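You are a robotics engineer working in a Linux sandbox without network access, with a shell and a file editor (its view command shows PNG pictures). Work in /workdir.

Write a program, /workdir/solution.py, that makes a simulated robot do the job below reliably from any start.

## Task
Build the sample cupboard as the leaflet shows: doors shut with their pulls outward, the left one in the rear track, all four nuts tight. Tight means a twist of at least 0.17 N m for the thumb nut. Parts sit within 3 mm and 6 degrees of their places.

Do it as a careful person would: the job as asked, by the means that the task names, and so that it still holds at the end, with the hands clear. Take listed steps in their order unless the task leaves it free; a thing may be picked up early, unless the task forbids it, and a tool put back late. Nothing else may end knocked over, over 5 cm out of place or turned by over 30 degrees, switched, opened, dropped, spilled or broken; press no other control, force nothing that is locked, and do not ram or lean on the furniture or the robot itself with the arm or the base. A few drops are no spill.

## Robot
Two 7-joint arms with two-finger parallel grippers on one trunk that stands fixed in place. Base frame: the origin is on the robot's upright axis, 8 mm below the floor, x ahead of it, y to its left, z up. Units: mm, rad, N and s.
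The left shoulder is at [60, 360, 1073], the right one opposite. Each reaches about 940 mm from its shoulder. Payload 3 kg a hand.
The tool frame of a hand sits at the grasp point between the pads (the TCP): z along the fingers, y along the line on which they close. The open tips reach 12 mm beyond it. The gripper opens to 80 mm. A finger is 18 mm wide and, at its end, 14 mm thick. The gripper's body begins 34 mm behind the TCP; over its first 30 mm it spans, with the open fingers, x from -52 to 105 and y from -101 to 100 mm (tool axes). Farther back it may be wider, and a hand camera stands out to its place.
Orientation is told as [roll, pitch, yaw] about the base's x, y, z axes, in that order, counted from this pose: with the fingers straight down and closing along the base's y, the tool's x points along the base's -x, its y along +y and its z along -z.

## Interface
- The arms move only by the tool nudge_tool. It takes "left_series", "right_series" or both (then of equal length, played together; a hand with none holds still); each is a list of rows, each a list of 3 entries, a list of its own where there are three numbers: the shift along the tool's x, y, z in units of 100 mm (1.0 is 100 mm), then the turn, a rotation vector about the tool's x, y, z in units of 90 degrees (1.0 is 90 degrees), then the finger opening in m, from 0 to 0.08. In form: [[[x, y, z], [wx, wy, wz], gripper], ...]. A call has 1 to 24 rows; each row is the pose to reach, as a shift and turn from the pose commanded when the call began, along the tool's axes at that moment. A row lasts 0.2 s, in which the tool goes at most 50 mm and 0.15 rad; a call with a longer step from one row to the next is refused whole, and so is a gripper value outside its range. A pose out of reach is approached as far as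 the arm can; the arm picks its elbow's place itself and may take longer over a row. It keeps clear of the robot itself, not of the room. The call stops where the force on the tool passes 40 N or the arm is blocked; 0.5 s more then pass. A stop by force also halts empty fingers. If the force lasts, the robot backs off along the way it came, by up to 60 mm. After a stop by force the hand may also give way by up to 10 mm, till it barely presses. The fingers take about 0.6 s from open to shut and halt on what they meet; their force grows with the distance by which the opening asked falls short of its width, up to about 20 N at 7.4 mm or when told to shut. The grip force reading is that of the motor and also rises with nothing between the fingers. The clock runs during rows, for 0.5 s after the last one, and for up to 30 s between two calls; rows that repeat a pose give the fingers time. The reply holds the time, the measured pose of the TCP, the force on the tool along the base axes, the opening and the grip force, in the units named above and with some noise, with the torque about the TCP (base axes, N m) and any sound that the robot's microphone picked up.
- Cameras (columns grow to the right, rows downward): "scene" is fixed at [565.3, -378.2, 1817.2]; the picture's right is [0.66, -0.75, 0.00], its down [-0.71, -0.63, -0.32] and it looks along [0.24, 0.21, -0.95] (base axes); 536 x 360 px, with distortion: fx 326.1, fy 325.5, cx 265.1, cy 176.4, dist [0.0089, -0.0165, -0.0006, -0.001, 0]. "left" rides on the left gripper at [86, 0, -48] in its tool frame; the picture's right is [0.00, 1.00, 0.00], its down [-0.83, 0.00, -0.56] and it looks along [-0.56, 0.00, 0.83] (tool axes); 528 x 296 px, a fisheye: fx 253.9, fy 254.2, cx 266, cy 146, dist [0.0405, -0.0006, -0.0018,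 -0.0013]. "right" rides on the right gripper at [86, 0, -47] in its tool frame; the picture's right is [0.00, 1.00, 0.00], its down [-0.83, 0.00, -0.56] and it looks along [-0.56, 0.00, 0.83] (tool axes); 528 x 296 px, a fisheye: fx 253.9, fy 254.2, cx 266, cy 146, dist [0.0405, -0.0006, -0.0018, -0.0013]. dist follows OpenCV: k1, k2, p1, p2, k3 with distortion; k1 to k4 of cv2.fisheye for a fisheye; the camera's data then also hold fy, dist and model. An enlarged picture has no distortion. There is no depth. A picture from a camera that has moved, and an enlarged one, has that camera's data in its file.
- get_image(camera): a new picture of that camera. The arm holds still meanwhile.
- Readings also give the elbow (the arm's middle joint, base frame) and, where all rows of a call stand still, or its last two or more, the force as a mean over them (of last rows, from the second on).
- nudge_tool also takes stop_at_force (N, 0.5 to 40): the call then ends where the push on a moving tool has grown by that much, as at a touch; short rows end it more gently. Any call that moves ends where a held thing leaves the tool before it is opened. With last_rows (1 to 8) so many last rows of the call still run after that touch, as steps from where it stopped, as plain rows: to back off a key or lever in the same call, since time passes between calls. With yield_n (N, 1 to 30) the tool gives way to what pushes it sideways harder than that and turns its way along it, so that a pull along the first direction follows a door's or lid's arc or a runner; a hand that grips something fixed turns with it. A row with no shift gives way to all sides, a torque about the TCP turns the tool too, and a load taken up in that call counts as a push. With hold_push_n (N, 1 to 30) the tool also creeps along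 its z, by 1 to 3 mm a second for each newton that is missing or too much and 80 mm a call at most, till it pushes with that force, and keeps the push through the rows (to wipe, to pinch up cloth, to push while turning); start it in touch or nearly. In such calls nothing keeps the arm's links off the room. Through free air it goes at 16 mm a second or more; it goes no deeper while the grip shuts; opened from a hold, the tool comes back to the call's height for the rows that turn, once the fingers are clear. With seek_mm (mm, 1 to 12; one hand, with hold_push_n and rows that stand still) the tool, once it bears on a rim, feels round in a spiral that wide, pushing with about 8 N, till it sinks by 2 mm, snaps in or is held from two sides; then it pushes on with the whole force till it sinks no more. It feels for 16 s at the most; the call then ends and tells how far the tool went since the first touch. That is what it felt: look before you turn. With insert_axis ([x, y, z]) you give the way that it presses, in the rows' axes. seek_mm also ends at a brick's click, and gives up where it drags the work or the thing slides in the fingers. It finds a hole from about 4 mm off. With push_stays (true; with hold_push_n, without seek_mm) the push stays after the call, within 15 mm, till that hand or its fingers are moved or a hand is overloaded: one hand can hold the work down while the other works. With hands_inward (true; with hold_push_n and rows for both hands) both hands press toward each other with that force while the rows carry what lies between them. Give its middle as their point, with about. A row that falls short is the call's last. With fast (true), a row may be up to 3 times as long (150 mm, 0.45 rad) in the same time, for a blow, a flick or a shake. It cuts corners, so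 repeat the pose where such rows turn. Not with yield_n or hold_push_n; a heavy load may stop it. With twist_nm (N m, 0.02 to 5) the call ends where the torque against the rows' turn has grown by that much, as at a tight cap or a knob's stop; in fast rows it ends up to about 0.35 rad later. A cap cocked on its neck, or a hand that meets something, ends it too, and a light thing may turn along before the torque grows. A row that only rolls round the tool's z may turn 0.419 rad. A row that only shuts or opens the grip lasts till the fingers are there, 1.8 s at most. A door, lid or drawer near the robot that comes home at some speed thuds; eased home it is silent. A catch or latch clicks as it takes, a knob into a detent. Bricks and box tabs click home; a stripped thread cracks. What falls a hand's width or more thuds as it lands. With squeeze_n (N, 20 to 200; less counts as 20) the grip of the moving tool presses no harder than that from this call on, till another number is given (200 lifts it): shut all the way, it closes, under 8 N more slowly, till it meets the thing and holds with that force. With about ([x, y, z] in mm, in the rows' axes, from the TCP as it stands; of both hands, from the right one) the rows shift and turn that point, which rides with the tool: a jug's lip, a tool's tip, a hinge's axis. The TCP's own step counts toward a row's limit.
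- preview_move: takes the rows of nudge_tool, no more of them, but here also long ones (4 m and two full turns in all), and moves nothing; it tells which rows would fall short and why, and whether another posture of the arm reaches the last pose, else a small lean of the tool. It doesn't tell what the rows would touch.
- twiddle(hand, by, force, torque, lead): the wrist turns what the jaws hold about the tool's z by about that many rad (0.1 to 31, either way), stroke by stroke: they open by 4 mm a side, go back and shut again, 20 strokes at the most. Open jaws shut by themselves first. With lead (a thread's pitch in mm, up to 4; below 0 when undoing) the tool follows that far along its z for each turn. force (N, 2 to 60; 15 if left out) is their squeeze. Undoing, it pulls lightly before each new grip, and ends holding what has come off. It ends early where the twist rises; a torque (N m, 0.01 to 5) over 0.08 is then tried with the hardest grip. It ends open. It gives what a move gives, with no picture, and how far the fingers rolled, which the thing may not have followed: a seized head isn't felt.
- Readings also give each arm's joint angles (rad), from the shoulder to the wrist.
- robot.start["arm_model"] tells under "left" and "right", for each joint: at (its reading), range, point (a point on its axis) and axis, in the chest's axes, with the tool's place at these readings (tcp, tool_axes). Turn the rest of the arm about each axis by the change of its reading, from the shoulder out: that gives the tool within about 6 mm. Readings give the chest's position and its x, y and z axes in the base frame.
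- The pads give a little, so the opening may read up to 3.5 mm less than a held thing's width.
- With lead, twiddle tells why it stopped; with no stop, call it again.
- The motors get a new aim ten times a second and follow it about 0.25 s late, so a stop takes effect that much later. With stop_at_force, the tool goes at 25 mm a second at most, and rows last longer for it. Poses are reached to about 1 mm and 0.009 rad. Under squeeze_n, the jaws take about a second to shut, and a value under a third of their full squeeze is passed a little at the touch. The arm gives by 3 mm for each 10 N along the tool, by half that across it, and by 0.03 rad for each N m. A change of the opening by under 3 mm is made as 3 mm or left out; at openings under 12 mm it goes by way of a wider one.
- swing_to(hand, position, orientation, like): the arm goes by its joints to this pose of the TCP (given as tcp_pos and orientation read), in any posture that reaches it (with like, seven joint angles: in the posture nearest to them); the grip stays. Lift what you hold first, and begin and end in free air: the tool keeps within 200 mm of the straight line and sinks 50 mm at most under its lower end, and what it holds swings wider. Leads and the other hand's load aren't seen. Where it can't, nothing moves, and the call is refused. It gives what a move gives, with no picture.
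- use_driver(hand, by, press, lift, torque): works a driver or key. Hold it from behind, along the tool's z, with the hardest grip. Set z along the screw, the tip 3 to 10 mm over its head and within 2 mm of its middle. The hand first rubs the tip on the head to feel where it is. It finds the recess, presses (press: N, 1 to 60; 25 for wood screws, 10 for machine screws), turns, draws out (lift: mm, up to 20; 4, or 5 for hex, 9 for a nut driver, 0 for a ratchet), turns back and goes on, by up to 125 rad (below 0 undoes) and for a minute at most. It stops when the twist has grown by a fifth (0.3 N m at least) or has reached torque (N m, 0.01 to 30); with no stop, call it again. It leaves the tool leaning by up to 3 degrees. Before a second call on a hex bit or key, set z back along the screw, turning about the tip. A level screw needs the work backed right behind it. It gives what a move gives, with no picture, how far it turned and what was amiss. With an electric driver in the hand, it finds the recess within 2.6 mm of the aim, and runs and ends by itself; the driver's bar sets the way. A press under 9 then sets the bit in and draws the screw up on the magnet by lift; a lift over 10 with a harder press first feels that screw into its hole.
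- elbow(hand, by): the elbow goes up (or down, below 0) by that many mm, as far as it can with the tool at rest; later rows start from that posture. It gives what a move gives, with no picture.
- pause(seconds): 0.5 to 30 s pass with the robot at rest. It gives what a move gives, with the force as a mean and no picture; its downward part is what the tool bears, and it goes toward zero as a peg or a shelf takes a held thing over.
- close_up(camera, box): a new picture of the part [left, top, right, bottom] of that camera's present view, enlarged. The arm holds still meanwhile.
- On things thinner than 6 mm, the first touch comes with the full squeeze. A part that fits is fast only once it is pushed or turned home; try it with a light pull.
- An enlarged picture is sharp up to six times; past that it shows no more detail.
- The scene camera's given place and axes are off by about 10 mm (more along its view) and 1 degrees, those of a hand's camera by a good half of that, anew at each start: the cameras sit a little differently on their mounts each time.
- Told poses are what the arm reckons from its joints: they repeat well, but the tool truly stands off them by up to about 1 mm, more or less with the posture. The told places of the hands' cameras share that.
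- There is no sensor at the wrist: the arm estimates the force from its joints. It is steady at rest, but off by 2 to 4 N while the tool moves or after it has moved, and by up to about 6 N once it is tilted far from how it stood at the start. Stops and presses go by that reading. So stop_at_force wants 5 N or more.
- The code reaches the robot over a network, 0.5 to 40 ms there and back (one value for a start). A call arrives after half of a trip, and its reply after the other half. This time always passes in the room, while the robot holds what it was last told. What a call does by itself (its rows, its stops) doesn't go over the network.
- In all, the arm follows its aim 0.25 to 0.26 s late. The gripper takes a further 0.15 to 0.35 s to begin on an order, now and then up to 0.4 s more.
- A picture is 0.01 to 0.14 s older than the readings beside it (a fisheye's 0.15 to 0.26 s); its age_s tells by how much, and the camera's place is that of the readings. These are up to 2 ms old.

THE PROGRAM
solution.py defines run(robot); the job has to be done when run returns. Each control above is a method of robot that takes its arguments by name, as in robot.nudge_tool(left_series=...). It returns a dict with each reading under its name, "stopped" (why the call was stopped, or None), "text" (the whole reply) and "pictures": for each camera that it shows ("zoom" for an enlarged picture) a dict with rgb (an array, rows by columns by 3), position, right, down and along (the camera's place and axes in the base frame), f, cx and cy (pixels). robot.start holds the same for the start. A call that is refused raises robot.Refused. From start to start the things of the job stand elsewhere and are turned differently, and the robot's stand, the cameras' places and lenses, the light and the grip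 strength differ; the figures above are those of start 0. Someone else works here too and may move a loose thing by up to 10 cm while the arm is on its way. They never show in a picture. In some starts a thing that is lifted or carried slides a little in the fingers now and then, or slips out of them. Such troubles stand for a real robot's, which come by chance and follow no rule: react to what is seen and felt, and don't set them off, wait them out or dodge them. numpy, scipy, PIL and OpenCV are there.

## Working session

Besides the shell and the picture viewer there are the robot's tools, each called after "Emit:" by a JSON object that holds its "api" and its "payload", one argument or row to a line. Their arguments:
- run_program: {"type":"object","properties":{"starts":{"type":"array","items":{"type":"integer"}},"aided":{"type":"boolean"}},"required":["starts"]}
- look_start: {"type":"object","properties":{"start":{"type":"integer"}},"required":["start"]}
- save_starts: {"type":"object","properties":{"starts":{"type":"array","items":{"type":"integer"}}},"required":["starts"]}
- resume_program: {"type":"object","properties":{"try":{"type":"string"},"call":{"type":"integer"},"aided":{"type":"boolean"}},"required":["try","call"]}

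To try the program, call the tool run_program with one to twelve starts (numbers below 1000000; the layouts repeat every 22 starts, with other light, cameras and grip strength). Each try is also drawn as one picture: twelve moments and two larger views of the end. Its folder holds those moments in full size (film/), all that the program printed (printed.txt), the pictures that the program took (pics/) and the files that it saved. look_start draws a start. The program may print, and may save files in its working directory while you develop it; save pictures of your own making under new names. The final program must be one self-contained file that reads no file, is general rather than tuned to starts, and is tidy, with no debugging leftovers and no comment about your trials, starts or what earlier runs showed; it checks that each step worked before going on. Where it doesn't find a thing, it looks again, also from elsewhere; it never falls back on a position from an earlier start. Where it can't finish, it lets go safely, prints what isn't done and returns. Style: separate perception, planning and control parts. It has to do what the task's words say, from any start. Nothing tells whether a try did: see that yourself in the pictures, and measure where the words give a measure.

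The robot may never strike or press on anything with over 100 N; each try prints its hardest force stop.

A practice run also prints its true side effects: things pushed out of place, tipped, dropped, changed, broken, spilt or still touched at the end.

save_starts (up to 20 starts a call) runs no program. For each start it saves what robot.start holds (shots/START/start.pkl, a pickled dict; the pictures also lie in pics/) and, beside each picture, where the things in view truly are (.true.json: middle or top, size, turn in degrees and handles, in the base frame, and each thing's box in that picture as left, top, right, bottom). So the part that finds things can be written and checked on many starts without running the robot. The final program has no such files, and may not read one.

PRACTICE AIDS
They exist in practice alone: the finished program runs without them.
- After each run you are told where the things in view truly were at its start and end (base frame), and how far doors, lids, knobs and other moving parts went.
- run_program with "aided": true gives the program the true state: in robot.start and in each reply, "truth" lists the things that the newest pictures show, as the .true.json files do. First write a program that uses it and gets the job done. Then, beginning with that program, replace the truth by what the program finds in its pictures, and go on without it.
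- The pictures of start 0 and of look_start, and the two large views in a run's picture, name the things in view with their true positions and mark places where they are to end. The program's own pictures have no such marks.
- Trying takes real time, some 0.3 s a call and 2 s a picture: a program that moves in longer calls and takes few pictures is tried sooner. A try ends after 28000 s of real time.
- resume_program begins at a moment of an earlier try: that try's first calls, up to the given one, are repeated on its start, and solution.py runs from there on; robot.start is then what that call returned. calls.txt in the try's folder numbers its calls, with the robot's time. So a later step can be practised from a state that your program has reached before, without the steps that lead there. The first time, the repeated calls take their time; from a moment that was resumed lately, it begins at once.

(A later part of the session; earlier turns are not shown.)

```bash
cd /workdir; cat src/40_plan.py
```

```text
# ======================================================================
# Planning: reach and free ways
# ======================================================================

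FULL_STRETCH = 715.0    # shoulder to wrist, a little short of the straight arm
TRAVEL_GAP = 10.0       # kept to the things on the way
WALL_GAP = 170.0        # planned between the elbow's middle and the wall
ELBOW_PLAY = 120.0      # how far the elbow may stray from its planned place on the way
ARM_GAP = 25.0          # kept between the arms
STROKE_STEP = 0.14
DETOURS = ((450, 200, -20), (400, 50, 40), (480, 320, -60), (330, 150, 80))    # ahead of, inside and above the shoulder


def hand_bodies(tool, gap):
    return [Body(shape, tool) for shape in (fingers(round(gap)), PALM, CAMERA)]


class Posture:
    """How an arm stands to hold its tool at a pose: elbow up, but leaning away from a near wall."""

    def __init__(self, arm, tool):
        self.arm, self.tool = arm, tool
        upper, lower = np.hypot(UPPER_ARM_LENGTH, ELBOW_OFFSET), np.hypot(FOREARM_LENGTH, ELBOW_OFFSET)
        axis = tool[:3, 2]
        flange = tool[:3, 3] - WRIST_TO_TCP * axis
        self.forearm = unit(flange - arm.shoulder)
        for _ in range(3):
            self.outward = unit(self.forearm - (self.forearm @ axis) * axis)
            self.wrist = flange - WRIST_OFFSET * self.outward
            self.stretch = np.linalg.norm(self.wrist - arm.shoulder)
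            ahead = (self.wrist - arm.shoulder) / self.stretch
            above = unit(UP - ahead[2] * ahead)
            to_elbow = min(upper, (upper ** 2 - lower ** 2 + self.stretch ** 2) / (2 * self.stretch))
            rise = np.sqrt(max(0.0, upper ** 2 - to_elbow ** 2))
            aside = np.cross(above, ahead)
            lack = WALL_GAP - arm.wall_gap(arm.shoulder + to_elbow * ahead + rise * above)
            swivel = np.clip(lack / max(1.0, rise * aside @ arm.wall[:3, 1]), 0, 0.7)
            above = np.cos(swivel) * above - np.sin(swivel) * aside
            dip = np.arctan2(rise, self.stretch - to_elbow) + np.arctan(ELBOW_OFFSET / FOREARM_LENGTH)
            self.forearm = np.cos(dip) * ahead - np.sin(dip) * above
        climb = np.arctan2(rise, to_elbow) + np.arctan(ELBOW_OFFSET / UPPER_ARM_LENGTH)
        self.upper_arm = np.cos(climb) * ahead + np.sin(climb) * above
        self.elbow = arm.shoulder + to_elbow * ahead + rise * above
        self.bend = np.arctan2(self.forearm @ self.outward, self.forearm @ axis)
        self.roll = wrap(np.arctan2(self.outward @ tool[:3, 1], -self.outward @ tool[:3, 0]) - np.mean(arm.roll_range))
        self.spare_roll = np.ptp(arm.roll_range) / 2 - abs(self.roll)
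        # Below zero, the posture comes too near the shoulder, the wall or the end of a joint.
        self.spare = min((self.stretch - 265) / 100, (self.stretch * ahead[0] - 110) / 100,
                         (FULL_STRETCH - self.stretch) / 30, self.bend - 0.25, self.spare_roll - 0.2,
                         (arm.wall_gap(self.elbow) - WALL_GAP + 20) / 100)
        self.effort = ((max(0.0, self.stretch - 670) / 40) ** 2
                       + max(0.0, 0.7 - self.spare_roll) + max(0.0, 0.6 - self.bend))

    def bodies(self, gap):
        """The hand first, the upper arm last."""
        forearm = along(self.wrist, self.forearm, self.arm.sign * np.cross(self.tool[:3, 2], self.outward))
        upper_arm = along(self.arm.shoulder, self.upper_arm, unit(np.cross(self.upper_arm, UP)))
        return hand_bodies(self.tool, gap) + [Body(WRIST, forearm @ pose(turn=(np.pi / 2, 0, 0))),
                                              Body(FOREARM, forearm), Body(UPPER_ARM, upper_arm)]


class ElbowCourse:
    """How an arm's elbow will fare along some rows."""

    def __init__(self, arm, rows):
        self.arm, self.rows, self.planned = arm, rows, [Posture(arm, row).elbow for row in rows]
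        now = arm.chain.forward(arm.joints)[1]
        self.play = max(ELBOW_PLAY, np.linalg.norm(now - Posture(arm, arm.aim).elbow) + 20)
        self.least = min(ELBOW_SIZE, arm.wall_gap(now) - 1)

    def _allows(self, joints, elbow):
        return self.arm.wall_gap(elbow) >= self.least and self.arm.chain.allows(joints)

    def from_posture(self, joints):
        """What it costs to begin with these joint angles, and for how many rows the elbow then keeps near its plan."""
        for count, (row, wanted) in enumerate(zip(self.rows, self.planned)):
            joints, elbow = self.arm.chain.reach(joints, row)
            stray = np.linalg.norm(elbow - wanted)
            if stray > self.play or not self._allows(joints, elbow):
                return 1000 * (len(self.rows) - count) + stray, count
        return stray + max(0.0, WALL_GAP - self.arm.wall_gap(elbow)), len(self.rows)

    def best_swivel(self):
        """The joint angles to swivel through before the rows; none unless that is worth while."""
        options = [(self.from_posture(self.arm.joints)[0] - 45, [])]
        for sign in SIGNS if options[0][0] > 10 else ():
            swivel = []
            for joints, elbow in self.arm.chain.swivels(self.arm.joints, sign):
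                if not self._allows(joints, elbow):
                    break
                swivel = [*swivel, joints]
                options.append((self.from_posture(joints)[0] + 3 * len(swivel), swivel))
        return min(options, key=lambda option: option[0])[1]


class Space:
    """Where an arm can go with its fingers so far open and a load, given in the tool's frame."""

    def __init__(self, arm, obstacles, gap, load=None, other_arm=(), arm_gap=ARM_GAP):
        self.arm, self.gap, self.load, self.arm_gap = arm, gap, load, arm_gap
        self.obstacles = Solids(obstacles)
        self.other_arm = Solids(other_arm) if other_arm else None
        self.spare = 0.0

    def _bodies(self, posture):
        loads = [Body(self.load.shape, raised(posture.tool, -sag) @ self.load.pose) for sag in (0, SAG) if self.load]
        return loads + posture.bodies(self.gap)

    def _keeps_off(self, bodies, margin):
        return Solids(bodies[:-1]).clearance(self.obstacles, margin) >= margin

    def admitting(self, tool):
        """Widens the limits, if need be, so that the arm may leave this pose."""
        posture = Posture(self.arm, tool)
        self.spare = min(0.0, posture.spare - 0.05)
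        if self.other_arm:
            self.arm_gap = min(self.arm_gap, Solids(self._bodies(posture)).clearance(self.other_arm, 99) - 8)
        return self

    def strain(self, tool, margin=TRAVEL_GAP):
        """The posture's effort; infinite where it is out of reach or comes nearer to a thing than margin."""
        posture = Posture(self.arm, tool)
        if posture.spare < self.spare:
            return np.inf
        bodies = self._bodies(posture)
        if not self._keeps_off(bodies, margin):
            return np.inf
        if self.other_arm and Solids(bodies).clearance(self.other_arm, self.arm_gap) < self.arm_gap:
            return np.inf
        return posture.effort

    def clear_above(self, tool, least=0.0):
        """The lowest pose, straight above tool by least or more, from which the arm can travel, upwards too."""
        for height in least + np.arange(0.0, 240.0, 12.0):
            higher = (self._bodies(Posture(self.arm, raised(tool, height + rise))) for rise in (25, 60))
            if (self.strain(raised(tool, height), TRAVEL_GAP + 1) < np.inf
                    and all(self._keeps_off(bodies, TRAVEL_GAP) for bodies in higher)):
                return raised(tool, height)
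        return None

    def can_leave(self, tool, margin):
        """Whether the arm can rise from a pose to where it travels, no nearer to a thing than margin."""
        above = self.clear_above(tool)
        return above is not None and all(self.strain(frame, margin) < np.inf
                                         for frame in between(tool, above, 20, 1)[:-1])

    def _leg(self, start, end):
        """Close poses on the straight way, turning the way round that the wrist allows; None if blocked."""
        if max(distance(start, end)) < 1e-6:
            return []
        if self.strain(end) == np.inf:
            return None
        leg = between(start, end, 22, 0.07)
        rolls = [Posture(self.arm, frame).roll for frame in [start, *leg[::6], end]]
        extra = 2 * np.pi * np.round((np.unwrap(rolls)[-1] - rolls[-1]) / (2 * np.pi))
        if extra:
            leg = [spun(stepped(start, step_between(start, end) * share), extra * share)
                   for share in np.linspace(0, 1, 81)[1:]]
        free = all(self.strain(frame) < np.inf for first in (3, 1, 2, 0) for frame in leg[first::4])
        return leg if free else None

    def _stops(self, start, end):
        """Stops for ways up, across and down, the shortest ways first."""
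        def over(frame, height, pull):
            inward = unit((self.arm.shoulder - frame[:3, 3])[:2]) * pull
            near = Posture(self.arm, frame).stretch < 600
            return at(*(0 * inward if near else inward), height - frame[2, 3]) @ frame

        low, high = sorted((start[2, 3], end[2, 3]))
        for rise, pull in sorted(itertools.product((0, 45, 90, 140, 200), (0, 30, 70)), key=sum):
            up, down = over(start, high + rise, pull), over(end, high + rise, pull)
            for turning_place in ([], [placed(up, down[:3, 3])], [placed(down, up[:3, 3])]):
                yield [up, *turning_place, down]
        for rise, pull in itertools.product((0, 70, 140, 210), (0, 50)):
            up, down = (over(frame, max(frame[2, 3], low + rise), pull) for frame in (start, end))
            for spot in DETOURS:
                hub = self.arm.before_shoulder(*spot)[:3, 3]
                yield [up, placed(up, hub), placed(down, hub), down]

    def stroke(self, tool, angle):
        """Close poses on a free turn about the tool's axis, by angle if there is room, in the sense that tightens."""
        def free(sign):
            turned = (tool @ at(yaw=sign * STROKE_STEP * k) for k in range(1, 40))
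            return list(itertools.takewhile(lambda frame: self.strain(frame, 1.0) < np.inf, turned))

        frames, count = [*free(-1)[::-1], tool, *free(1)], round(angle / STROKE_STEP) + 1
        first = max(0, len(frames) - count) // 2
        return frames[first:first + count]

    def route(self, start, end):
        """A free way as a list of close poses; None if there is none."""
        known = {}
        for stops in self._stops(start, end) if self.strain(end) < np.inf else ():
            frames = []
            for here, there in zip([start, *stops], [*stops, end]):
                key = here.tobytes() + there.tobytes()
                if key not in known:
                    known[key] = self._leg(here, there)
                if known[key] is None:
                    break
                frames += known[key]
            else:
                return frames
        return None


# ======================================================================
# Planning: grasps
# ======================================================================

TILTS = (0.0, 0.15, -0.15, 0.3, -0.3, 0.45, -0.45, 0.6, -0.6)
STEEP_TILTS = (*TILTS, 0.8, -0.8, 1.0, -1.0, 1.2, -1.2)
LEANS = tuple(sorted(np.linspace(-0.44, 0.44, 23), key=abs))
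LOOKOUT = 55.0          # how far over a grasp the hand takes its last look


@dataclass
class Handling:
    """How a kind of part is taken.

    spots are where the pads' middle may go and levels how high, best first; at a pinch
    the pads go anywhere within leeway of the middle. yaws tell how the hand may be turned there.
    tilts are about the line on which the fingers close and stay in the grasp. leans are across
    it: they only add reach, and the part takes them on as it comes free after lift mm.
    socket is how deep it comes set in a slot or on a peg.
    """
    thickness: float
    opening: float
    spots: list
    levels: tuple
    lift: float
    yaws: tuple = (0.0, np.pi)
    tilts: tuple = TILTS
    leans: tuple = (0.0,)
    socket: float = 0.0
    leeway: float = 0.0


def panel_handling(shape, offsets):
    return Handling(8, 34, [(x, 0) for x in offsets], shape.height - np.array([26, 18, 8]), 34,
                    leans=LEANS, socket=21, leeway=shape.high[0] - 12)


HANDLING = {
    BASE: Handling(14, 36, [(0, 0)], (FLOOR + 14.5,), 0, (np.pi / 2, -np.pi / 2), TILTS[:3]),
    POST: Handling(26, 40, [(0, 0)], POST_HEIGHT - np.array([16, 8, 32]), 45, even_turns(4), STEEP_TILTS, socket=25),
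    BACK: panel_handling(BACK, (0, 30, -30)),
    SIDE: panel_handling(SIDE, (0, 15, -15)),
    DIVIDER: panel_handling(DIVIDER, (10, -10, 20, -20, 28, -28)),
    DOOR: panel_handling(DOOR, (0, 20, -20)),
    SHELF: Handling(5, 24, [(x, 36.5 * s) for x in (0, 20, -20, 45, -45, 70, -70) for s in SIGNS], (18, 22), 40,
                    tilts=TILTS[:3], leans=LEANS, leeway=90),
    TOP: Handling(14, 44, [(0, 0)], (35, 39), 30, leeway=24),
    NUT: Handling(24, 42, [(0, 0)], (9.5, 11.5, 13.5), 30, even_turns(32)),
}
# How a fallen nut is tipped: the hand's turn on it, and its tilt as it takes the nut and as it leaves it.
TIPPINGS = ((0, 0.8, -0.4), (np.pi, -0.4, 0.8))


@dataclass
class Transfer:
    """How an arm takes a part to a goal.

    grasp and pick are the tool's poses on the part, as held and as taken: with a lean, or so
    many mm aside. A part that isn't set down level is left at the pose poise over its place.
    """
    arm: object
    grasp: np.ndarray
    cost: float
    part: Body = None
    pick: np.ndarray = None
    goal: np.ndarray = None
    lean: float = 0.0
    aside: float = 0.0
    poise: np.ndarray = field(default_factory=at)

    def approach(self, length):
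        """The tool's pose so far short of the pick, on the steepest way on which the fingers straddle the part."""
        pick = self.part.pose @ self.pick
        closing = (pick @ pose(turn=(-self.lean, 0, 0)))[:3, 1]
        return at(*length * unit(UP - closing[2] * closing)) @ pick

    @property
    def outcome(self):
        """The part as it will have settled."""
        return Body(self.part.shape, self.goal @ inverse(self.poise) @ rest_of(self.poise))


def tool_on(spot, level, yaw, tilt):
    """The tool's pose with the pads' middle at that spot and level."""
    return at(*spot, level, yaw) @ pose(turn=(0, tilt, 0)) @ FINGERS_DOWN @ at(z=-PAD_MIDDLE)


@cache
def grasps_of(shape, tilts):
    """(grasp, cost) for each way to hold a shape with the palm clear of it."""
    handling, found = HANDLING[shape], []
    ways = itertools.product(enumerate(handling.spots), handling.levels, handling.yaws, tilts)
    for (rank, spot), level, yaw, tilt in ways:
        grasp = tool_on(spot, level, yaw, tilt)
        if clearance(hand_bodies(grasp, 0)[1:], [Body(shape, at())]) > 4:
            found.append((grasp, 0.1 * rank + 0.06 * (level - handling.levels[0]) + 0.5 * abs(tilt) + 3 * tilt ** 2))
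    return found


def footings_of(nut):
< truncated lines 307-346 >
...les
        self.spaces = {arm: Space(arm, obstacles, self.handling.opening) for arm in arms}
        self.known = {}

    def all_transfers(self, square=False):
        """Each usual grasp with each arm; square ones have no tilt."""
        grasps = grasps_of(self.shape, (0.0,) if square else self.handling.tilts)
        return cheapest_first(Transfer(arm, *grasp) for grasp in grasps for arm in self.spaces)

    def effort(self, arm, way, height, margin):
        """What it takes to come from that height down a way, which gives the pose at each; infinite if impossible."""
        space, tool = self.spaces[arm], way(0)
        key = (arm, np.int32(np.round(100 * tool)).tobytes(), height)
            strain = 0.0
            for level in (0, height, 15, 35):
                strain = strain if strain == np.inf else max(strain, space.strain(way(level), margin))
            if strain < np.inf and not space.can_leave(way(height), margin):
                strain = np.inf
            if strain < np.inf:
                posture, crossing = Posture(arm, tool), max(0.0, -arm.sign * tool[1, 3]) / 250
                room = Solids(posture.bodies(0)[1:5]).clearance(space.obstacles, TRAVEL_GAP)
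                strain += 0.02 * abs(posture.roll) + crossing ** 2 + 0.04 * (TRAVEL_GAP - room)
                misses = [distance(tool, frame) for frame in arm.awkward]
                strain += sum(0.6 + (angle < 0.25) for length, angle in misses if length < 30)
            self.known[key] = strain

    def taking(self, transfers, part, margin=2.0):
        """Those of the transfers that can begin at this part, each with its own lean or the least that reaches."""
        flips = [flip for flip in flips_of(self.shape) if self.shape is NUT or tilt_of(part.pose @ flip) < 2.3]
        for transfer, flip in itertools.product(transfers, flips):
            pads = flip @ transfer.grasp @ at(z=PAD_MIDDLE)
            starts = (replace(transfer, part=part, lean=lean,
                              pick=pads @ pose(turn=(lean, 0, 0)) @ at(0, transfer.aside, -PAD_MIDDLE))
                      for lean in ([transfer.lean] if transfer.lean else self.handling.leans))
            start = next((start for start in starts if Posture(start.arm, part.pose @ start.pick).spare > 0.1), None)
            if start and clearance(hand_bodies(start.pick, self.handling.opening), [Body(self.shape, at())], 1) >= 1:
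                start.cost += self.effort(start.arm, start.approach, LOOKOUT, margin) + 5 * abs(start.lean)
                if start.cost < np.inf:
                    yield start

    def putting(self, transfers, place, hover):
        """Those of the transfers that can end at this place, however the part's symmetry lets it be turned."""
        for transfer in transfers:
            for goal in (place @ at(yaw=yaw) @ transfer.poise for yaw in even_turns(self.shape.symmetry or 8)):
                put = goal @ transfer.grasp
                effort = self.effort(transfer.arm, partial(raised, put), hover, 1.0)
                if effort < np.inf and Posture(transfer.arm, raised(put, hover)).spare > 0.1:
                    yield replace(transfer, goal=goal, cost=transfer.cost + effort)

    def first_with_route(self, transfers, hover):
        """The cheapest of the transfers for which the laden arm has a free way, or None."""
        for transfer in cheapest_first(transfers)[:12]:
            laden = Space(transfer.arm, without(self.obstacles, transfer.part), self.handling.thickness,
                          Body(self.shape, inverse(transfer.grasp)))
            ends = [laden.clear_above(transfer.approach(0), self.handling.lift),
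                    laden.clear_above(transfer.goal @ transfer.grasp, hover)]
            if all(end is not None for end in ends) and laden.route(*ends) is not None:
                return transfer
        return None


def seatings(site, seat, base):
    """The transfers that can end in a seat on a base at that pose, with no part chosen yet."""
    place = raised(base @ seat.pose, seat.drop)
    found = cheapest_first(site.putting(site.all_transfers(seat.shape is NUT), place, seat.hover - seat.drop))
    return list({(transfer.arm, id(transfer.grasp)): transfer for transfer in found[::-1]}.values())[::-1]


def plan_fittings(arms, seats, parts, base, obstacles):
    """For each seat on a base at that pose, the easiest transfer of one of the parts, or None."""
    site = Site(arms, seats[0].shape, obstacles)
    sources = {part: Site(arms, part.shape, without(obstacles, part)) for part in parts if not is_fallen(part)}
    plans = {}
    for seat in seats:
        ends = seatings(site, seat, base)
        transfers = [transfer for part in sources for transfer in sources[part].taking(ends, part)]
        plans[seat] = site.first_with_route(transfers, seat.hover - seat.drop)
    return plans


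def plan_dragging(arms, scene, workplace):
    """The easiest way to draw the base to the workplace, or None."""
    site = Site(arms, BASE, without(scene.obstacles, *scene.cupboard))
    return next(iter(cheapest_first(site.putting(site.taking(site.all_transfers(), scene.base), workplace, 0))), None)


# ======================================================================
# Planning: where to look from
# ======================================================================

STANDS = ((150, 190), (210, 190), (270, 210), (330, 240), (410, 270))    # a camera's distance and height


@dataclass(eq=False)
class Station:
    """A tool pose for looking at something from a bearing."""
    tool: np.ndarray
    bearing: float
    worth: float

    def worth_beside(self, others):
        """What it adds to the best match among other stations."""
        return self.worth * max(other.worth * (0.02 + abs(np.sin(self.bearing - other.bearing))) for other in others)


def plan_stations(space, probes, blockers, stands):
    """For each bearing, the best tool pose from which the camera sees some of each set of points."""
    camera, points = space.arm.camera, np.concatenate(probes)
    splits = np.cumsum([len(probe) for probe in probes])[:-1]
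    middle = np.mean([(probe.min(0) + probe.max(0)) / 2 for probe in probes], axis=0)
    stations = []
    for bearing in even_turns(24):
        options = []
        for (reach, height), swivel, pitch in itertools.product(stands, (0, 0.45, -0.45), (0.3, 0)):
            tool = (at(*middle, yaw=bearing) @ at(-reach, 0, height, swivel) @ pose(turn=(0, -pitch, 0))
                    @ FINGERS_DOWN @ at(*-camera.mount[:3, 3]))
            if len(options) < 5 and space.strain(tool, 2 * TRAVEL_GAP) < 1:
                shares = [seen.mean() for seen in np.split(camera.would_see(tool, points, blockers), splits)]
                options.append(Station(tool, bearing, np.prod(shares) ** (1 / len(shares)) / np.hypot(reach, height)))
        stations += sorted((option for option in options if option.worth > 0), key=lambda option: option.worth)[-1:]
    return stations


def probes_on(*bodies):
    """Some points on the bodies' edges."""
    points = np.concatenate([apply(body.pose, body.shape.edges_from(np.array([1e3, 0, 1e3]))[0]) for body in bodies])
    return points[np.random.default_rng(0).permutation(len(points))[:80]]


# ======================================================================
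# Planning: room to work in
# ======================================================================

EASY_REACH = 740.0
EDGE_GAP = 8.0          # kept to the table's front edge
NUT_ROOM = 35.0         # what a tilted hand needs between a nut and the cupboard
CREEP = 6.0             # how far the cupboard may shift while it is worked on
RACK_PLAY = 40.0        # how far the rack may be drawn nearer to reach its last panel
LYING_POST = pose((-POST_HEIGHT / 2, 0, POST.high[0]), (0, np.pi / 2, 0))


def obstacles_at(seat, base, scene):
    """What will stand on the table, with the base at that pose, when it is the seat's turn."""
    done = [other for step in itertools.takewhile(lambda step: seat not in step, STEPS) for other in step]
    return ([Body(BASE, base), *scene.fixtures, *scene.room] + [Body(other.shape, base @ other.pose) for other in done]
            + [part for part in scene.loose if all(part.shape is not other.shape for other in done)])


def overreach(arms, points):
    reach = np.array([np.linalg.norm((points - arm.shoulder)[:, :2], axis=1) for arm in arms])
    return ((reach - EASY_REACH).clip(0) / 60) ** 2


def swept(body, frame):
    return [Body(body.shape, between_frame) for between_frame in between(body.pose, frame, 25, 0.1)]


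def is_in_the_way(nut, base, workplace):
    return clearance([nut], [Body(BASE, workplace)]) < NUT_ROOM or clearance([nut], swept(base, workplace)) < 6


def can_wait(arms, part, seats, workplace, scene):
    """Whether the part can go to one of the seats in its turn, even if the cupboard has crept towards it by then."""
    base = at(*CREEP * unit((part.middle - workplace[:3, 3])[:2])) @ workplace
    obstacles = obstacles_at(seats[0], base, scene)
    return scene.is_on_table(part) and any(plan_fittings(arms, seats, [part], base, obstacles).values())


def plan_workplace(arms, scene, movable):
    """Where to draw the base so that both arms reach it and the shelf; the movable nuts may make way."""
    base = scene.base
    others = without(scene.obstacles, *scene.cupboard, *movable, scene.room[0])
    gaps = [min(NUT_ROOM, clearance([base], [other]) - 0.5) for other in others]

    shelf, = scene.spare(SHELF)
    room = 120 + 50 * np.sqrt(overreach(arms, shelf.middle[None] - (50, 0, 0)).min())

    def cost(frame):
        there = [Body(BASE, frame)]
        length, angle = distance(base.pose, frame)
        return (overreach(arms, apply(frame, np.c_[ROD_PLACES, np.zeros(4)])).sum()
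                + ((room - clearance(there, [shelf], room)) / 25) ** 2
                + ((80 - clearance(there, without(scene.spare(NUT), *movable), 80)) / 20) ** 2
                + 0.3 * sum(clearance(there, [nut]) < NUT_ROOM for nut in movable) + 0.002 * length + angle)

    frames = []
    for aside, yaw in itertools.product(range(-100, 101, 20), (0, -0.07, 0.07, -0.15, 0.15)):
        frame = spun(at(*aside * scene.corner[:3, 1]) @ base.pose, yaw)
        spare = scene.edge_gap(Body(BASE, frame)) - EDGE_GAP
        frames += [at(*-ahead * scene.corner[:3, 0]) @ frame for ahead in np.linspace(min(0, spare), spare, 8)]
    for frame in sorted(frames, key=cost):
        if (all(clearance([Body(BASE, frame)], [other]) >= gap for other, gap in zip(others, gaps))
                and clearance(swept(base, frame), others) >= min(6.0, *gaps) and plan_dragging(arms, scene, frame)):
            return frame
    return base.pose


def free_sockets(scene, part):
    """Where a panel may be left in the rack, or the top on its bearer: (pose, crampedness)."""
    carrier, = (body for body in scene.fixtures if body.shape is (BEARER if part.shape is TOP else RACK))
    offsets = np.linspace(*span(2 * RACK.high[0] - part.shape.high[0]), 7)
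    slots = [at(x, y, RACK_FLOOR) for y in RACK_SLOTS for x in offsets]
    for socket in [at(z=BEARER.height)] if part.shape is TOP else slots:
        gap = clearance([Body(part.shape, carrier.pose @ socket)], without(scene.things, part, carrier))
        if gap > 4:
            yield carrier.pose @ socket, 4 / gap


def free_spots(scene, part, workplace):
    """Where a part may be left clear of all things, and of the base's way to the workplace: (pose, crampedness)."""
    if TOP_SEAT in scene.fitted:
        for spot in (scene.fitted[TOP_SEAT].pose @ at(100 * s, 0, 11) for s in SIGNS):
            if clearance([Body(part.shape, spot)], scene.loose) > 20:
                yield spot, 0.0
    others = without(scene.obstacles, part, *scene.cupboard, scene.room[0])
    racks = [Body(RACK, rack.pose @ at(y=-RACK_PLAY)) for rack in others if rack.shape is RACK]
    neighbours = [(Solids([Body(BASE, workplace)]), 55, 130), (Solids(others + swept(scene.base, workplace)), 12, 35),
                  (Solids(racks), -RACK_PLAY / 4, 30), (Solids(scene.room[1:]), 40, 110)]    # least and wished gap
    aside = apply(inverse(scene.corner), scene.extent)[:, 1]
    brink, safe = (32 if is_fallen(part) else 0, 100) if part.shape is NUT else (-8, 25)    # gaps to the table's edge
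    rest = LYING_POST if part.shape is POST and tilt_of(part.pose) > 0.8 else at()
    for ahead, y, yaw in itertools.product(range(24, 420, 12), np.arange(aside.min() - 30, aside.max() + 30, 20),
                                           [0] if part.shape is NUT else (0, 0.25, -0.25, np.pi / 2)):
        there = Body(part.shape, at(*apply(scene.corner, (ahead, y, 0)), yaw=yaw_of(workplace) + yaw) @ rest)
        solids, wants = Solids([there]), [max(0.0, safe - scene.edge_gap(there)) / (safe - brink)]
        for neighbour, least, wish in neighbours:
            if max(wants) < 1:
                wants.append((wish - solids.clearance(neighbour, wish)) / (wish - least))
        if max(wants) < 1:
            yield there.pose, np.square(wants).sum()


def plan_parking(arms, part, seats, workplace, scene):
    """A transfer to a free spot from where the part can go to one of the seats in its turn, or None."""
    def leads_on(transfer):
        return not is_fallen(transfer.outcome) or any(now.taking(tippings(arms, transfer.outcome), transfer.outcome))

    def beginnings():
        yield now.taking(tippings(arms, part) if is_fallen(part) else now.all_transfers(), part)
        yield itertools.islice(now.taking(cheapest_first(extractions(arms, part)), part, 1.0), 150)

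    def spots_for(starts):
        rated = []
        for spot, cramped in choice if starts and ends else ():
            beyond = overreach({start.arm for start in starts}, spot[None, :3, 3]).min()
            if beyond < 4:
                rated.append((cramped + beyond + distance(part.pose, spot)[0] / 1000, spot))
        return [spot for _, spot in sorted(rated, key=lambda rating: rating[0])]

    now = Site(arms, part.shape, without(scene.obstacles, part))
    later = Site(arms, part.shape, without(obstacles_at(seats[0], workplace, scene), part))
    ends = cheapest_first(end for seat in seats for end in seatings(later, seat, workplace))
    choice = list(free_sockets(scene, part) if part.shape in (TOP, *PANELS) else free_spots(scene, part, workplace))
    for starts in map(cheapest_first, beginnings()):
        for dearest, spot in itertools.product((1.0, np.inf), spots_for(starts)):
            if any(end.cost < dearest for end in later.taking(ends, Body(part.shape, spot))):
                transfers = itertools.islice(filter(leads_on, now.putting(starts, spot, LOOKOUT)), 60)
                transfer = now.first_with_route([t for t in transfers if t.cost < starts[0].cost + dearest], LOOKOUT)
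                if transfer:
                    return transfer
    return None
```

```bash
cd /workdir; sed -n 303,350p src/40_plan.py; cat src/60_job.py; ls runs/039_start221 | head -50; cat dev/vis.py
```

```text
    return found


def footings_of(nut):
    """A nut's footing, seen from the nut; one that rests on a face has it any way round."""
    rest = rest_of(nut.pose)
    return [inverse(rest) @ at(yaw=yaw) for yaw in even_turns(1 if rest is NUT_RESTS[1] else 17)]


def tippings(arms, nut):
    """The ways to tip a fallen nut so far that it settles a quarter turn nearer to upright."""
    for arm, foot, (yaw, before, after) in itertools.product(arms, footings_of(nut), TIPPINGS):
        grasp = foot @ tool_on((0, 0), 14, yaw, before)
        yield Transfer(arm, grasp, 0.0, poise=tool_on((0, 0), 15, yaw, after) @ inverse(grasp))


def extractions(arms, part):
    """Unusual ways, drawn by lot, to get a part out of a tight corner as it is, with the pads' edge if need be."""
    handling, lots = HANDLING[part.shape], random.Random(0)
    play, footings = (handling.opening - handling.thickness) / 2 - 1.5, footings_of(part)
    for arm in arms * 8000:
        shares = offset, tilt, short, aside, lean = [lots.uniform(-1, 1) for _ in range(5)]
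        yaw, poise = lots.choice(handling.yaws), at()
        if part.shape is NUT:
            grasp = lots.choice(footings) @ tool_on((6 * offset, 0), 14, lots.choice((0, np.pi)), 0.5 * tilt)
            lean, poise = 0.0, rest_of(part.pose)
        elif part.shape is POST:
            grasp = tool_on((0, 0), POST_HEIGHT * (0.5 + 0.45 * offset), yaw, np.pi / 2 + tilt) @ at(z=-12 * abs(short))
        else:
            spot = handling.leeway * offset, lots.choice(handling.spots)[1]
            grasp = tool_on(spot, lots.choice(handling.levels), yaw, max(STEEP_TILTS) * tilt)
        cost = 0.5 * np.square(shares).sum()
        yield Transfer(arm, grasp, cost, lean=max(LEANS) * lean, aside=play * aside, poise=poise)


def cheapest_first(transfers):
    return sorted(transfers, key=lambda transfer: transfer.cost)


class Site:
    """How the arms can take up and set down a kind of part among some obstacles."""

    def __init__(self, arms, shape, obstacles):
        self.shape, self.handling, self.obstacles = shape, HANDLING[shape], obstacles
        self.spaces = {arm: Space(arm, obstacles, self.handling.opening) for arm in arms}
        self.known = {}

    def all_transfers(self, square=False):
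# ======================================================================
# The job
# ======================================================================

ATTEMPTS = 8


class Job:
    """Builds the cupboard in the leaflet's order."""

    def __init__(self, link, scene):
        self.scene, self.arms = scene, link.arms
        self.mover = Mover(link, scene)
        self.scout = Scout(self.mover)
        self.fitter = Fitter(self.scout)
        self.workplace = None   # where the base stood when room was made round it
        self.cramped = False    # whether a nut was shut in then
        self.worker = None      # the arm that has fitted the last part
        self.entered = []       # the seats in which a part has been seen
        self.done = []          # the seats that are filled and checked

    def put_aside(self, part, seats, workplace):
        """Stands a part where it is out of the way and can be taken in its turn; tells whether that could be done."""
        for _ in range(4):
            transfer = plan_parking(self.arms, part, seats, workplace, self.scene)
            if not transfer:
                break
            dbg("aside", ps(part.pose), ps(transfer.goal))  #DBG
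            self.fitter.shift(transfer)
            if not is_fallen(part):
                return True
        return False

    def make_room(self):
        """Draws the base to where both arms reach it, and moves the parts that it would shut in."""
        scene, movable, cramped = self.scene, self.scene.spare(NUT), False
        workplace = plan_workplace(self.arms, scene, movable)
        while nut := next((nut for nut in movable if is_in_the_way(nut, scene.base, workplace)
                           or not can_wait(self.arms, nut, NUT_SEATS, workplace, scene)), None):
            movable.remove(nut)
            if not self.put_aside(nut, NUT_SEATS, workplace):
                workplace, cramped = plan_workplace(self.arms, scene, movable), not scene.fitted
        dbg("workplace", ps(scene.base.pose), ps(workplace))  #DBG
        transfer = plan_dragging(self.arms, scene, workplace)
        if transfer and distance(scene.base.pose, workplace)[0] > 10:
            self.scout.check_places(transfer.arm, scene.spare(NUT))
            self.fitter.draw_base(transfer)
        for seats in ([SHELF_SEAT], NUT_SEATS):
            for part in scene.spare(seats[0].shape):
                if not can_wait(self.arms, part, seats, scene.base.pose, scene):
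                    self.put_aside(part, seats, scene.base.pose)
        self.workplace, self.cramped = scene.base.pose, cramped

    def lacks_room(self):
        """Room is made before the first post goes in and, if a nut was shut in, again once their stand is empty."""
        if self.scene.fitted:
            return self.cramped and len(self.scene.fitted) == len(self.done) == len(POST_SEATS)
        return self.workplace is None or distance(self.workplace, self.scene.base.pose)[0] > 20

    def plan(self, seats, parts):
        """The seat that is hardest to fill, and the transfer to it; if need be, a part is set nearer first."""
        scene = self.scene
        for part in [None, *parts]:
            if part is None or self.put_aside(part, seats, scene.base.pose):
                plans = plan_fittings(self.arms, seats, parts, scene.base.pose, scene.obstacles)
                if any(plans.values()):
                    return max((plan for plan in plans.items() if plan[1]), key=lambda plan: plan[1].cost)
        raise Trouble(f"no arm can bring the {seats[0].name} to its place")

    def fill(self, seats):
        """Puts a part into one of the seats; one that is astray goes first."""
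        parts = self.scene.spare(seats[0].shape)
        single = [part for part in parts if len(self.scene.group_of(part)) == 1]
        seat, transfer = self.plan(seats, list(filter(self.scene.is_over_base, parts)) or single or parts)
        dbg("==", seat.name)  #DBG
        if seat.shape is TOP and not self.scene.is_over_base(transfer.part):
            self.scout.check_facing(transfer.arm, transfer.part)
            seat, transfer = self.plan(seats, parts)
        self.worker = transfer.arm
        self.fitter.insert(transfer, seat)

    def check(self, seat):
        """Looks whether the part that was put into a seat sits right; if not, it counts as loose again."""
        part = self.scene.fitted[seat]
        play = THREAD + 1 if part.shape is NUT else 0.0
        found = self.scout.inspect(self.worker, part, play)
        if found is None:
            self.scene.unfit(seat, part.pose)
            raise Missing(part, "isn't in the cupboard")
        if not is_in_place(part, found, play):
            self.scene.unfit(seat, found)
            raise Trouble(f"the {seat.name} doesn't sit right")
        self.entered.append(seat)

    def finish(self, seat):
        """Checks the part that was put into a seat, and tightens it if it is a nut."""
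        arm, part = self.worker, self.scene.fitted[seat]
        if seat not in self.entered:
            self.check(seat)
        if part.shape is NUT:
            self.fitter.tighten(arm, part)
            if not is_in_place(part, self.scout.inspect(arm, part)):
                raise Trouble(f"the {seat.name} isn't down on the top")
        self.done.append(seat)

    def advance(self, seats):
        """Gets one more of a step's seats done, going on from where an earlier attempt ended."""
        if self.lacks_room():
            self.make_room()
        if len(self.scene.fitted) == len(self.done):
            self.fill(seats)
        self.finish(*without(self.scene.fitted, *self.done))

    def persist(self, seats):
        """Advances; after trouble it gets the hands clear, looks for what is missing and tries again."""
        trouble = None
        for arm in self.arms:
            arm.awkward.clear()
        for _ in range(ATTEMPTS):
            try:
                for arm in self.arms if trouble else ():
                    self.fitter.free(arm)
                if isinstance(trouble, Missing):
                    self.scout.search(trouble.part)
                return self.advance(seats)
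            except Trouble as latest:
                dbg("TROUBLE", latest, where(latest))  #DBG
                trouble = latest
            for arm in self.arms:
                arm.awkward += [] if isinstance(trouble, Missing) else arm.errand
                arm.errand = []
        raise trouble

    def build(self):
        for step in STEPS:
            while seats := without(step, *self.done):
                keep("job", job=self)  #DBG
                self.persist(seats)

    def withdraw(self):
        """Puts back what is held and takes the arms away."""
        for action, arm in itertools.product((self.fitter.free, self.mover.park), self.arms):
            with suppress(Trouble):
                action(arm)


def run(robot):
    link, job = Link(robot), None
    try:
        scene, looks = first_look(link)
        job = Job(link, scene)
        job.scout.survey(looks)
        job.build()
        print("The cupboard is built.")
    except Trouble as trouble:
        left = [seat.name for step in STEPS for seat in step if not job or seat not in job.done]
        print(f"Stopped, as {trouble}. Not done: {', '.join(left)}.")
    if job:
        job.withdraw()
calls.txt
dbg.txt
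facing_0709.pkl
film
film.png
inspect_0225.pkl
inspect_0272.pkl
inspect_0325.pkl
inspect_0372.pkl
inspect_0413.pkl
inspect_0453.pkl
inspect_0493.pkl
inspect_0534.pkl
inspect_0605.pkl
inspect_0655.pkl
inspect_0702.pkl
inspect_0755.pkl
inspect_0799.pkl
inspect_0898.pkl
inspect_1024.pkl
inspect_1120.pkl
inspect_1157.pkl
inspect_1250.pkl
job_0074.pkl
job_0225.pkl
job_0272.pkl
job_0325.pkl
job_0372.pkl
job_0413.pkl
job_0453.pkl
job_0493.pkl
job_0534.pkl
job_0605.pkl
job_0655.pkl
job_0702.pkl
job_0755.pkl
job_0898.pkl
job_1120.pkl
job_1250.pkl
log.pkl
measure_0083.pkl
measure_0103.pkl
measure_0121.pkl
measure_0149.pkl
measure_0172.pkl
measure_0178.pkl
measure_0190.pkl
measure_0231.pkl
measure_0280.pkl
measure_0331.pkl
import os
os.environ['OMP_NUM_THREADS']=os.environ['OPENBLAS_NUM_THREADS']='1'
import glob
RESUME=None
for f in sorted(glob.glob('/workdir/src/*.py'))+['/workdir/dev/hooks.py']: exec(compile(open(f).read(),f,'exec'))
```

```bash
cd /workdir; cat dev/hooks.py | head -120; cat src/16_cupboard.py
```

```text
# dev only
import sys, os, time, pickle, traceback
sys.path.insert(0, '/workdir/dev'); sys.path.insert(0, '/workdir')
from log import Logged, load
from mont import mont
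cv2.setNumThreads(1)
np.set_printoptions(precision=2, suppress=True, linewidth=200)
K6 = np.array([1, 1, 1, 1e3, 1e3, 1e3])
DEV = dict(robot=None, log=None, shots=0)
def ps(T): return '(%.1f %.1f %.1f|%.3f %.3f y%.2f)' % (*T[:3, 3], *(T[:2, 2]), np.degrees(yaw_of(T)))
def dbg(*a):
    r = DEV['robot']
    if r is None:
        if DEV.get('loud'): print(*a)
        return
    print('[%d %.0fs c%.0f]' % (r.n, r.clock, time.process_time()), *a, file=DEV['log'], flush=True)
def registry():
    g = globals(); reg = {}
    for k, v in list(g.items()):
        if isinstance(v, Shape) and k.isupper(): reg['shape:' + v.name] = v
    for step in STEPS:
        for seat in step: reg['seat:' + seat.name] = seat
    return reg
def _view_state(v):
    d = {k: x for k, x in v.__dict__.items() if k not in ('edges', 'edge_distances', 'image')}
    return d
def _view_set(v, d):
    v.__dict__.update(d); v.image = cv2.GaussianBlur(np.float32(cv2.imread(d['file'])[:, :, ::-1]), (0, 0), 0.6)
_view_init = View.__init__
def _view_new(v, picture, *a, **k):
    _view_init(v, picture, *a, **k); v.file = picture.get('file')
View.__init__, View.__getstate__, View.__setstate__ = _view_new, _view_state, _view_set
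def save(name, obj):
    ids = {id(v): k for k, v in registry().items()}; g = globals()
    class P(pickle.Pickler):
        def persistent_id(s, o):
            if isinstance(o, Logged): return 'robot'
            if isinstance(o, type) and g.get(o.__name__) is o and o.__module__ == Shape.__module__: return 'class:' + o.__name__
            return ids.get(id(o))
    with open(name, 'wb') as f: P(f).dump(obj)
def restore(name):
    reg = registry(); g = globals()
    class U(pickle.Unpickler):
        def persistent_load(s, k): return DEV['robot'] if k == 'robot' else g[k[6:]] if k.startswith('class:') else reg[k]
    with open(name, 'rb') as f: return U(f).load()
def keep(tag, **things):
    if DEV['robot'] is not None: save('%s_%04d.pkl' % (tag, DEV['robot'].n), things)
def draw(view, bodies, others=(), k=1):
    im = cv2.resize(np.clip(view.image, 0, 255).astype(np.uint8)[:, :, ::-1], None, fx=k, fy=k, interpolation=cv2.INTER_CUBIC).copy()
    for b in bodies:
        o = Outline(b, view, [c for c in [*bodies, *others] if c is not b])
        if not len(o): continue
        o.find_edges(4); s = o.matches(np.zeros(len(o)), 0.9)[1]
        for p, q in zip(o.pixels, s):
            x, y = np.round((p + .5) * k - .5).astype(int); im[y:y + 2, x:x + 2] = (0, 255, 0) if q > 0.4 else (0, 0, 255)
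    return im
NAMES = {'cupboard base': BASE, 'corner post': POST, 'back panel': BACK, 'side panel': SIDE, 'sliding door': DOOR, 'divider panel': DIVIDER, 'lipped shelf': SHELF, 'cupboard top': TOP, 'thumb nut': NUT}
def check(bodies, truth):
    return [int(min([np.linalg.norm(b.middle - t['centre']) for b in bodies if b.shape is NAMES[t['name']]], default=999) + .5) for t in truth if t['name'] in NAMES]
Job.cramped = False; Arm.awkward = []; Arm.errand = []
_run = run
def run(robot):
    DEV['robot'] = Logged(robot); DEV['log'] = open('dbg.txt', 'w')
    try:
        if RESUME: DEV['robot'].n = int(RESUME[-8:-4]); resume(restore(RESUME))
        else: _run(DEV['robot'])
    except Exception:
        dbg(traceback.format_exc()); print(traceback.format_exc()[-100:])
    dbg('end')
def extra(r): return {k: v for k, v in r.items() if k not in ('text', 'pictures', 'truth', 'stopped', 'clock') and not k.startswith(('left_', 'right_', 'chest'))}
def resume(D):
    job = D['job']
    for arm in job.arms: arm.read(DEV['robot'].start)
    mend(job)
    if os.path.exists('/workdir/dev/special.py'): exec(open('/workdir/dev/special.py').read(), globals()); return special(job)
    job.build(); job.withdraw()
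def blockers(arm, tool, gap, obstacles, margin, load=None):
    P = Posture(arm, tool)
    if P.spare < 0: return ['posture %.0f b%.2f r%.2f' % (P.stretch, P.bend, P.spare_roll)]
    return ['%s/%s %.0f' % (b.shape.name, o.shape.name, c) for b in P.bodies(gap) + ([Body(load.shape, tool @ load.pose)] if load else []) for o in obstacles for c in [clearance([b], [o])] if c < margin]
def why(arms, part, place, obstacles, square=False, n=6):
    others = without(obstacles, part); out = []; o = HANDLING[part.shape].opening
    for T in Site(arms, part.shape, others).all_transfers(square):
        for yaw in even_turns(part.shape.symmetry or 2):
            a, b = blockers(T.arm, part.pose @ T.grasp, o, others, 2), blockers(T.arm, place @ at(yaw=yaw) @ T.grasp, o, others, 1)
            out.append((-min([9] + [-50 if x.startswith('posture') else float(x.split()[-1]) for x in a + b]), '%s %.2f %s pick %s put %s' % (T.arm.side, T.cost, ps(T.grasp @ FINGERS_DOWN), a[:3], b[:3])))
    print(len(out), 'options'); [print('  ', o[1]) for o in sorted(out)[:n]]
def where(e): return '>'.join(f.name for f in traceback.extract_tb(e.__traceback__)[1:])
def mend(job):
    if len(job.scene.room) < 3: job.scene.furnish(job.scene.corner)
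    if not hasattr(job, 'entered'): job.entered = []
    if not hasattr(job, 'done'):
        job.done = list(job.scene.fitted); job.workplace = job.worker = None
    for a in job.arms:
        a.awkward = []
        if not hasattr(a, 'chain'):
            class R: start = pickle.load(open('/workdir/shots/0/start.pkl', 'rb'))
            b = Link(R).arms[SIDES.index(a.side)]; a.chain, a.roll_range, a.homes, a.wall = b.chain, b.roll_range, b.homes, job.scene.corner
            if not hasattr(a, 'joints'):
                a.joints = b.joints
                for f in between(b.tool, a.aim, 20, 0.07): a.joints = a.chain.reach(a.joints, f)[0]
def nut_truth(arm): return [(t['centre'][2], t['yaw']) for t in getattr(DEV['robot'], 'truth', None) or [] if t['name'] == 'thumb nut' and np.hypot(*(np.array(t['centre']) - arm.tool[:3, 3])[:2]) < 25]

if globals().get('DROPS'):
    _travel, _dropped, _rng, _persist = Arm.travel, [], np.random.default_rng(), Job.persist
    def travel(arm, frames):
        p = arm.part
        if p and any(n in p.shape.name for n in DROPS) and p not in _dropped and len(frames) > 8:
            _dropped.append(p); _travel(arm, frames[:int(len(frames) * _rng.uniform(0.3, 1.0))])
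            arm.opening = 60; arm.follow([arm.aim] * 3); arm.set_fingers(0)
        return _travel(arm, frames)
    def persist(job, seats):
        if not any(n in p.shape.name for n in DROPS for p in job.scene.loose): raise Trouble('test over')
        return _persist(job, seats)
    Arm.travel, Job.persist = travel, persist
# ======================================================================
# The cupboard and the workplace
# ======================================================================

SAG = 15.0              # how far a part may have slid down in the fingers
THREAD = 6.5            # how far a nut is screwed down its rod
TOLERANCE = (2.7, 0.1)  # how far a fitted part may be off its place, and turned


class Trouble(Exception):
    """A step didn't work out."""


class Missing(Trouble):
    """A part isn't where it should be."""

    def __init__(self, part, how="isn't where it was"):
        super().__init__(f"the {part.shape.name} {how}")
        self.part = part


class Slipped(Missing):
    """A part has left the fingers."""


@dataclass(eq=False)
class Seat:
    """A part's place on the base.

    depth is how far the part goes down in its close fit, and posts are the seats
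    of the posts whose slots guide it. It goes down slide mm along its x from its
    place, and is let go drop mm over it.
    """
    name: str
    shape: Shape
    pose: np.ndarray
    depth: float
    posts: tuple = ()
    slide: float = 0.0
    drop: float = 0.0

    @property
    def hover(self):
        """The height, a little over the rods, at which the part waits to be measured."""
        return ROD_TIP + 12 + SAG - self.pose[2, 3]


CORNERS = ("rear left", "rear right", "front left", "front right")
POST_SEATS = [Seat(f"{name} post", POST, at(x + 0.3 * np.sign(x), y + 0.3 * np.sign(y), FLOOR), 14, drop=8)
              for name, (x, y) in zip(CORNERS, ROD_PLACES)]
BACK_SEAT = Seat("back panel", BACK, at(0, 55, FLOOR), POST_HEIGHT, tuple(POST_SEATS[:2]))
SIDE_SEATS = [Seat(f"{name} side panel", SIDE, at(135 * s, 0, FLOOR, -s * np.pi / 2), POST_HEIGHT,
                   tuple(POST_SEATS[k::2]), drop=10) for k, (name, s) in enumerate(zip(SIDES, SIGNS))]
DIVIDER_SEAT = Seat("divider", DIVIDER, at(0, -0.8, FLOOR, np.pi / 2), 15)
SHELF_SEAT = Seat("shelf", SHELF, at(0, 0, FLOOR + 68.3), POST_HEIGHT - 68.3, drop=11)
DOOR_SEATS = [Seat("left door", DOOR, at(-57.8, -49.2, FLOOR + 2), 18, slide=4),
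              Seat("right door", DOOR, at(57.8, -60.8, FLOOR + 2, np.pi), 18, slide=4)]
TOP_SEAT = Seat("top", TOP, at(0, 0, FLOOR + POST_HEIGHT), ROD_TIP - FLOOR - POST_HEIGHT)
NUT_SEATS = [Seat(f"{name} nut", NUT, at(x, y, ROOF), ROD_TIP - ROOF, drop=THREAD - 0.5)
             for name, (x, y) in zip(CORNERS, ROD_PLACES)]
STEPS = [POST_SEATS, [BACK_SEAT], SIDE_SEATS, [DIVIDER_SEAT], [SHELF_SEAT],
         DOOR_SEATS[:1], DOOR_SEATS[1:], [TOP_SEAT], NUT_SEATS]


def is_in_place(part, frame, play=0.0):
    """Whether a part that is seen at frame is at its supposed pose, or up to play mm over it."""
    if frame is None:
        return False
    miss = apply(frame, part.shape.middle) - part.middle
    miss[2] -= np.clip(miss[2], 0, play)
    return np.linalg.norm(miss) < TOLERANCE[0] and distance(part.pose, frame)[1] < TOLERANCE[1]


TABLE = Shape("table", [block((0, 900), (-2500, 0), (-40, -1))])
WALL = Shape("wall", [block((-900, 900), (-12, 100), (-700, 1200))])
CLUTTER = Shape("clutter", [block((0, 900), (-900, -35), (0, 60))])


class Scene:
    """What is known of the things on the table."""

    def __init__(self, base):
        self.base = base
        self.table = base.pose[2, 3]
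        self.room = []          # the table, the wall at its left end and whatever lies right of the kit
        self.fixtures = []      # things that are no part of the cupboard
        self.loose = []         # parts that are still to go in
        self.fitted = {}        # the part in each seat

    @property
    def cupboard(self):
        return [self.base, *self.fitted.values()]

    @property
    def things(self):
        return [*self.cupboard, *self.loose, *self.fixtures]

    @property
    def obstacles(self):
        return self.things + self.room

    @property
    def corner(self):
        """The table's front left corner, x pointing to its back."""
        return self.room[0].pose

    @property
    def extent(self):
        """The corners of all the things."""
        return np.concatenate([thing.corners for thing in self.things])

    def furnish(self, corner):
        """Sets up the room round the kit; to the right of it, the table isn't known to be free."""
        right = apply(inverse(corner), self.extent)[:, 1].min()
        self.room = [Body(TABLE, corner), Body(WALL, corner), Body(CLUTTER, corner @ at(y=right))]

    def edge_gap(self, body):
        """How far a body keeps from the table's front edge."""
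        return apply(inverse(self.corner), body.corners)[:, 0].min()

    def is_over_base(self, body):
        return self.base.spans(body.middle)

    def is_on_table(self, body):
        """Whether a body stands upright on the bare table."""
        return body.pose[2, 3] < self.table + 4

    def spots_round(self, point, reach):
        """A grid of points a little over the table, and over the cupboard once that has its top."""
        shifts = itertools.product(range(-reach, reach + 1, 30), repeat=2)
        spots = (np.r_[point[:2] + shift, self.table + 20] for shift in shifts)
        return np.array([spot + ROOF * UP * (TOP_SEAT in self.fitted and self.base.spans(spot))
                         for spot in spots if self.room[0].spans(spot)])

    def spare(self, shape):
        return [part for part in self.loose if part.shape is shape]

    def fit(self, seat, part):
        self.loose.remove(part)
        self.fitted[seat] = part

    def unfit(self, seat, frame):
        """Takes note that the part for a seat isn't in it, but at frame."""
        self.loose.append(self.fitted.pop(seat))
        self.loose[-1].pose = frame

    def group_of(self, body):
        """The bodies that move with this one; the first carries the others."""
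        groups = [[carrier, *[part for part in self.loose if carrier.carries(part)]]
                  for carrier in self.fixtures if carrier.shape in (RACK, STAND)]
        return next((group for group in [self.cupboard, *groups] if body in group), [body])

    def note(self, body, frame):
        """Takes note that a body is at frame; its group has slid along with it."""
        group = self.group_of(body)
        shift = frame @ inverse(body.pose)
        if body is not group[0]:
            shift = at(*frame[:2, 3], yaw=yaw_of(shift)) @ at(*-body.pose[:2, 3])
        for member in group:
            member.pose = shift @ member.pose
        body.pose = frame

    def place_of(self, seat):
        """The pose in which a part goes down into its seat."""
        place = self.base.pose @ seat.pose
        if not seat.posts:
            return place
        mouths = []
        for post in (self.fitted[post_seat] for post_seat in seat.posts):
            slots = [(10.4 * x, 10.4 * y, POST_HEIGHT) for x, y in ((1, 0), (0, 1), (-1, 0), (0, -1))]
            mouths.append(min(apply(inverse(place) @ post.pose, slots), key=lambda mouth: abs(mouth[0])))
        middle, run = np.mean(mouths, axis=0), mouths[1] - mouths[0]
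        return place @ at(*middle[:2], yaw=np.arctan(run[1] / run[0]))
```

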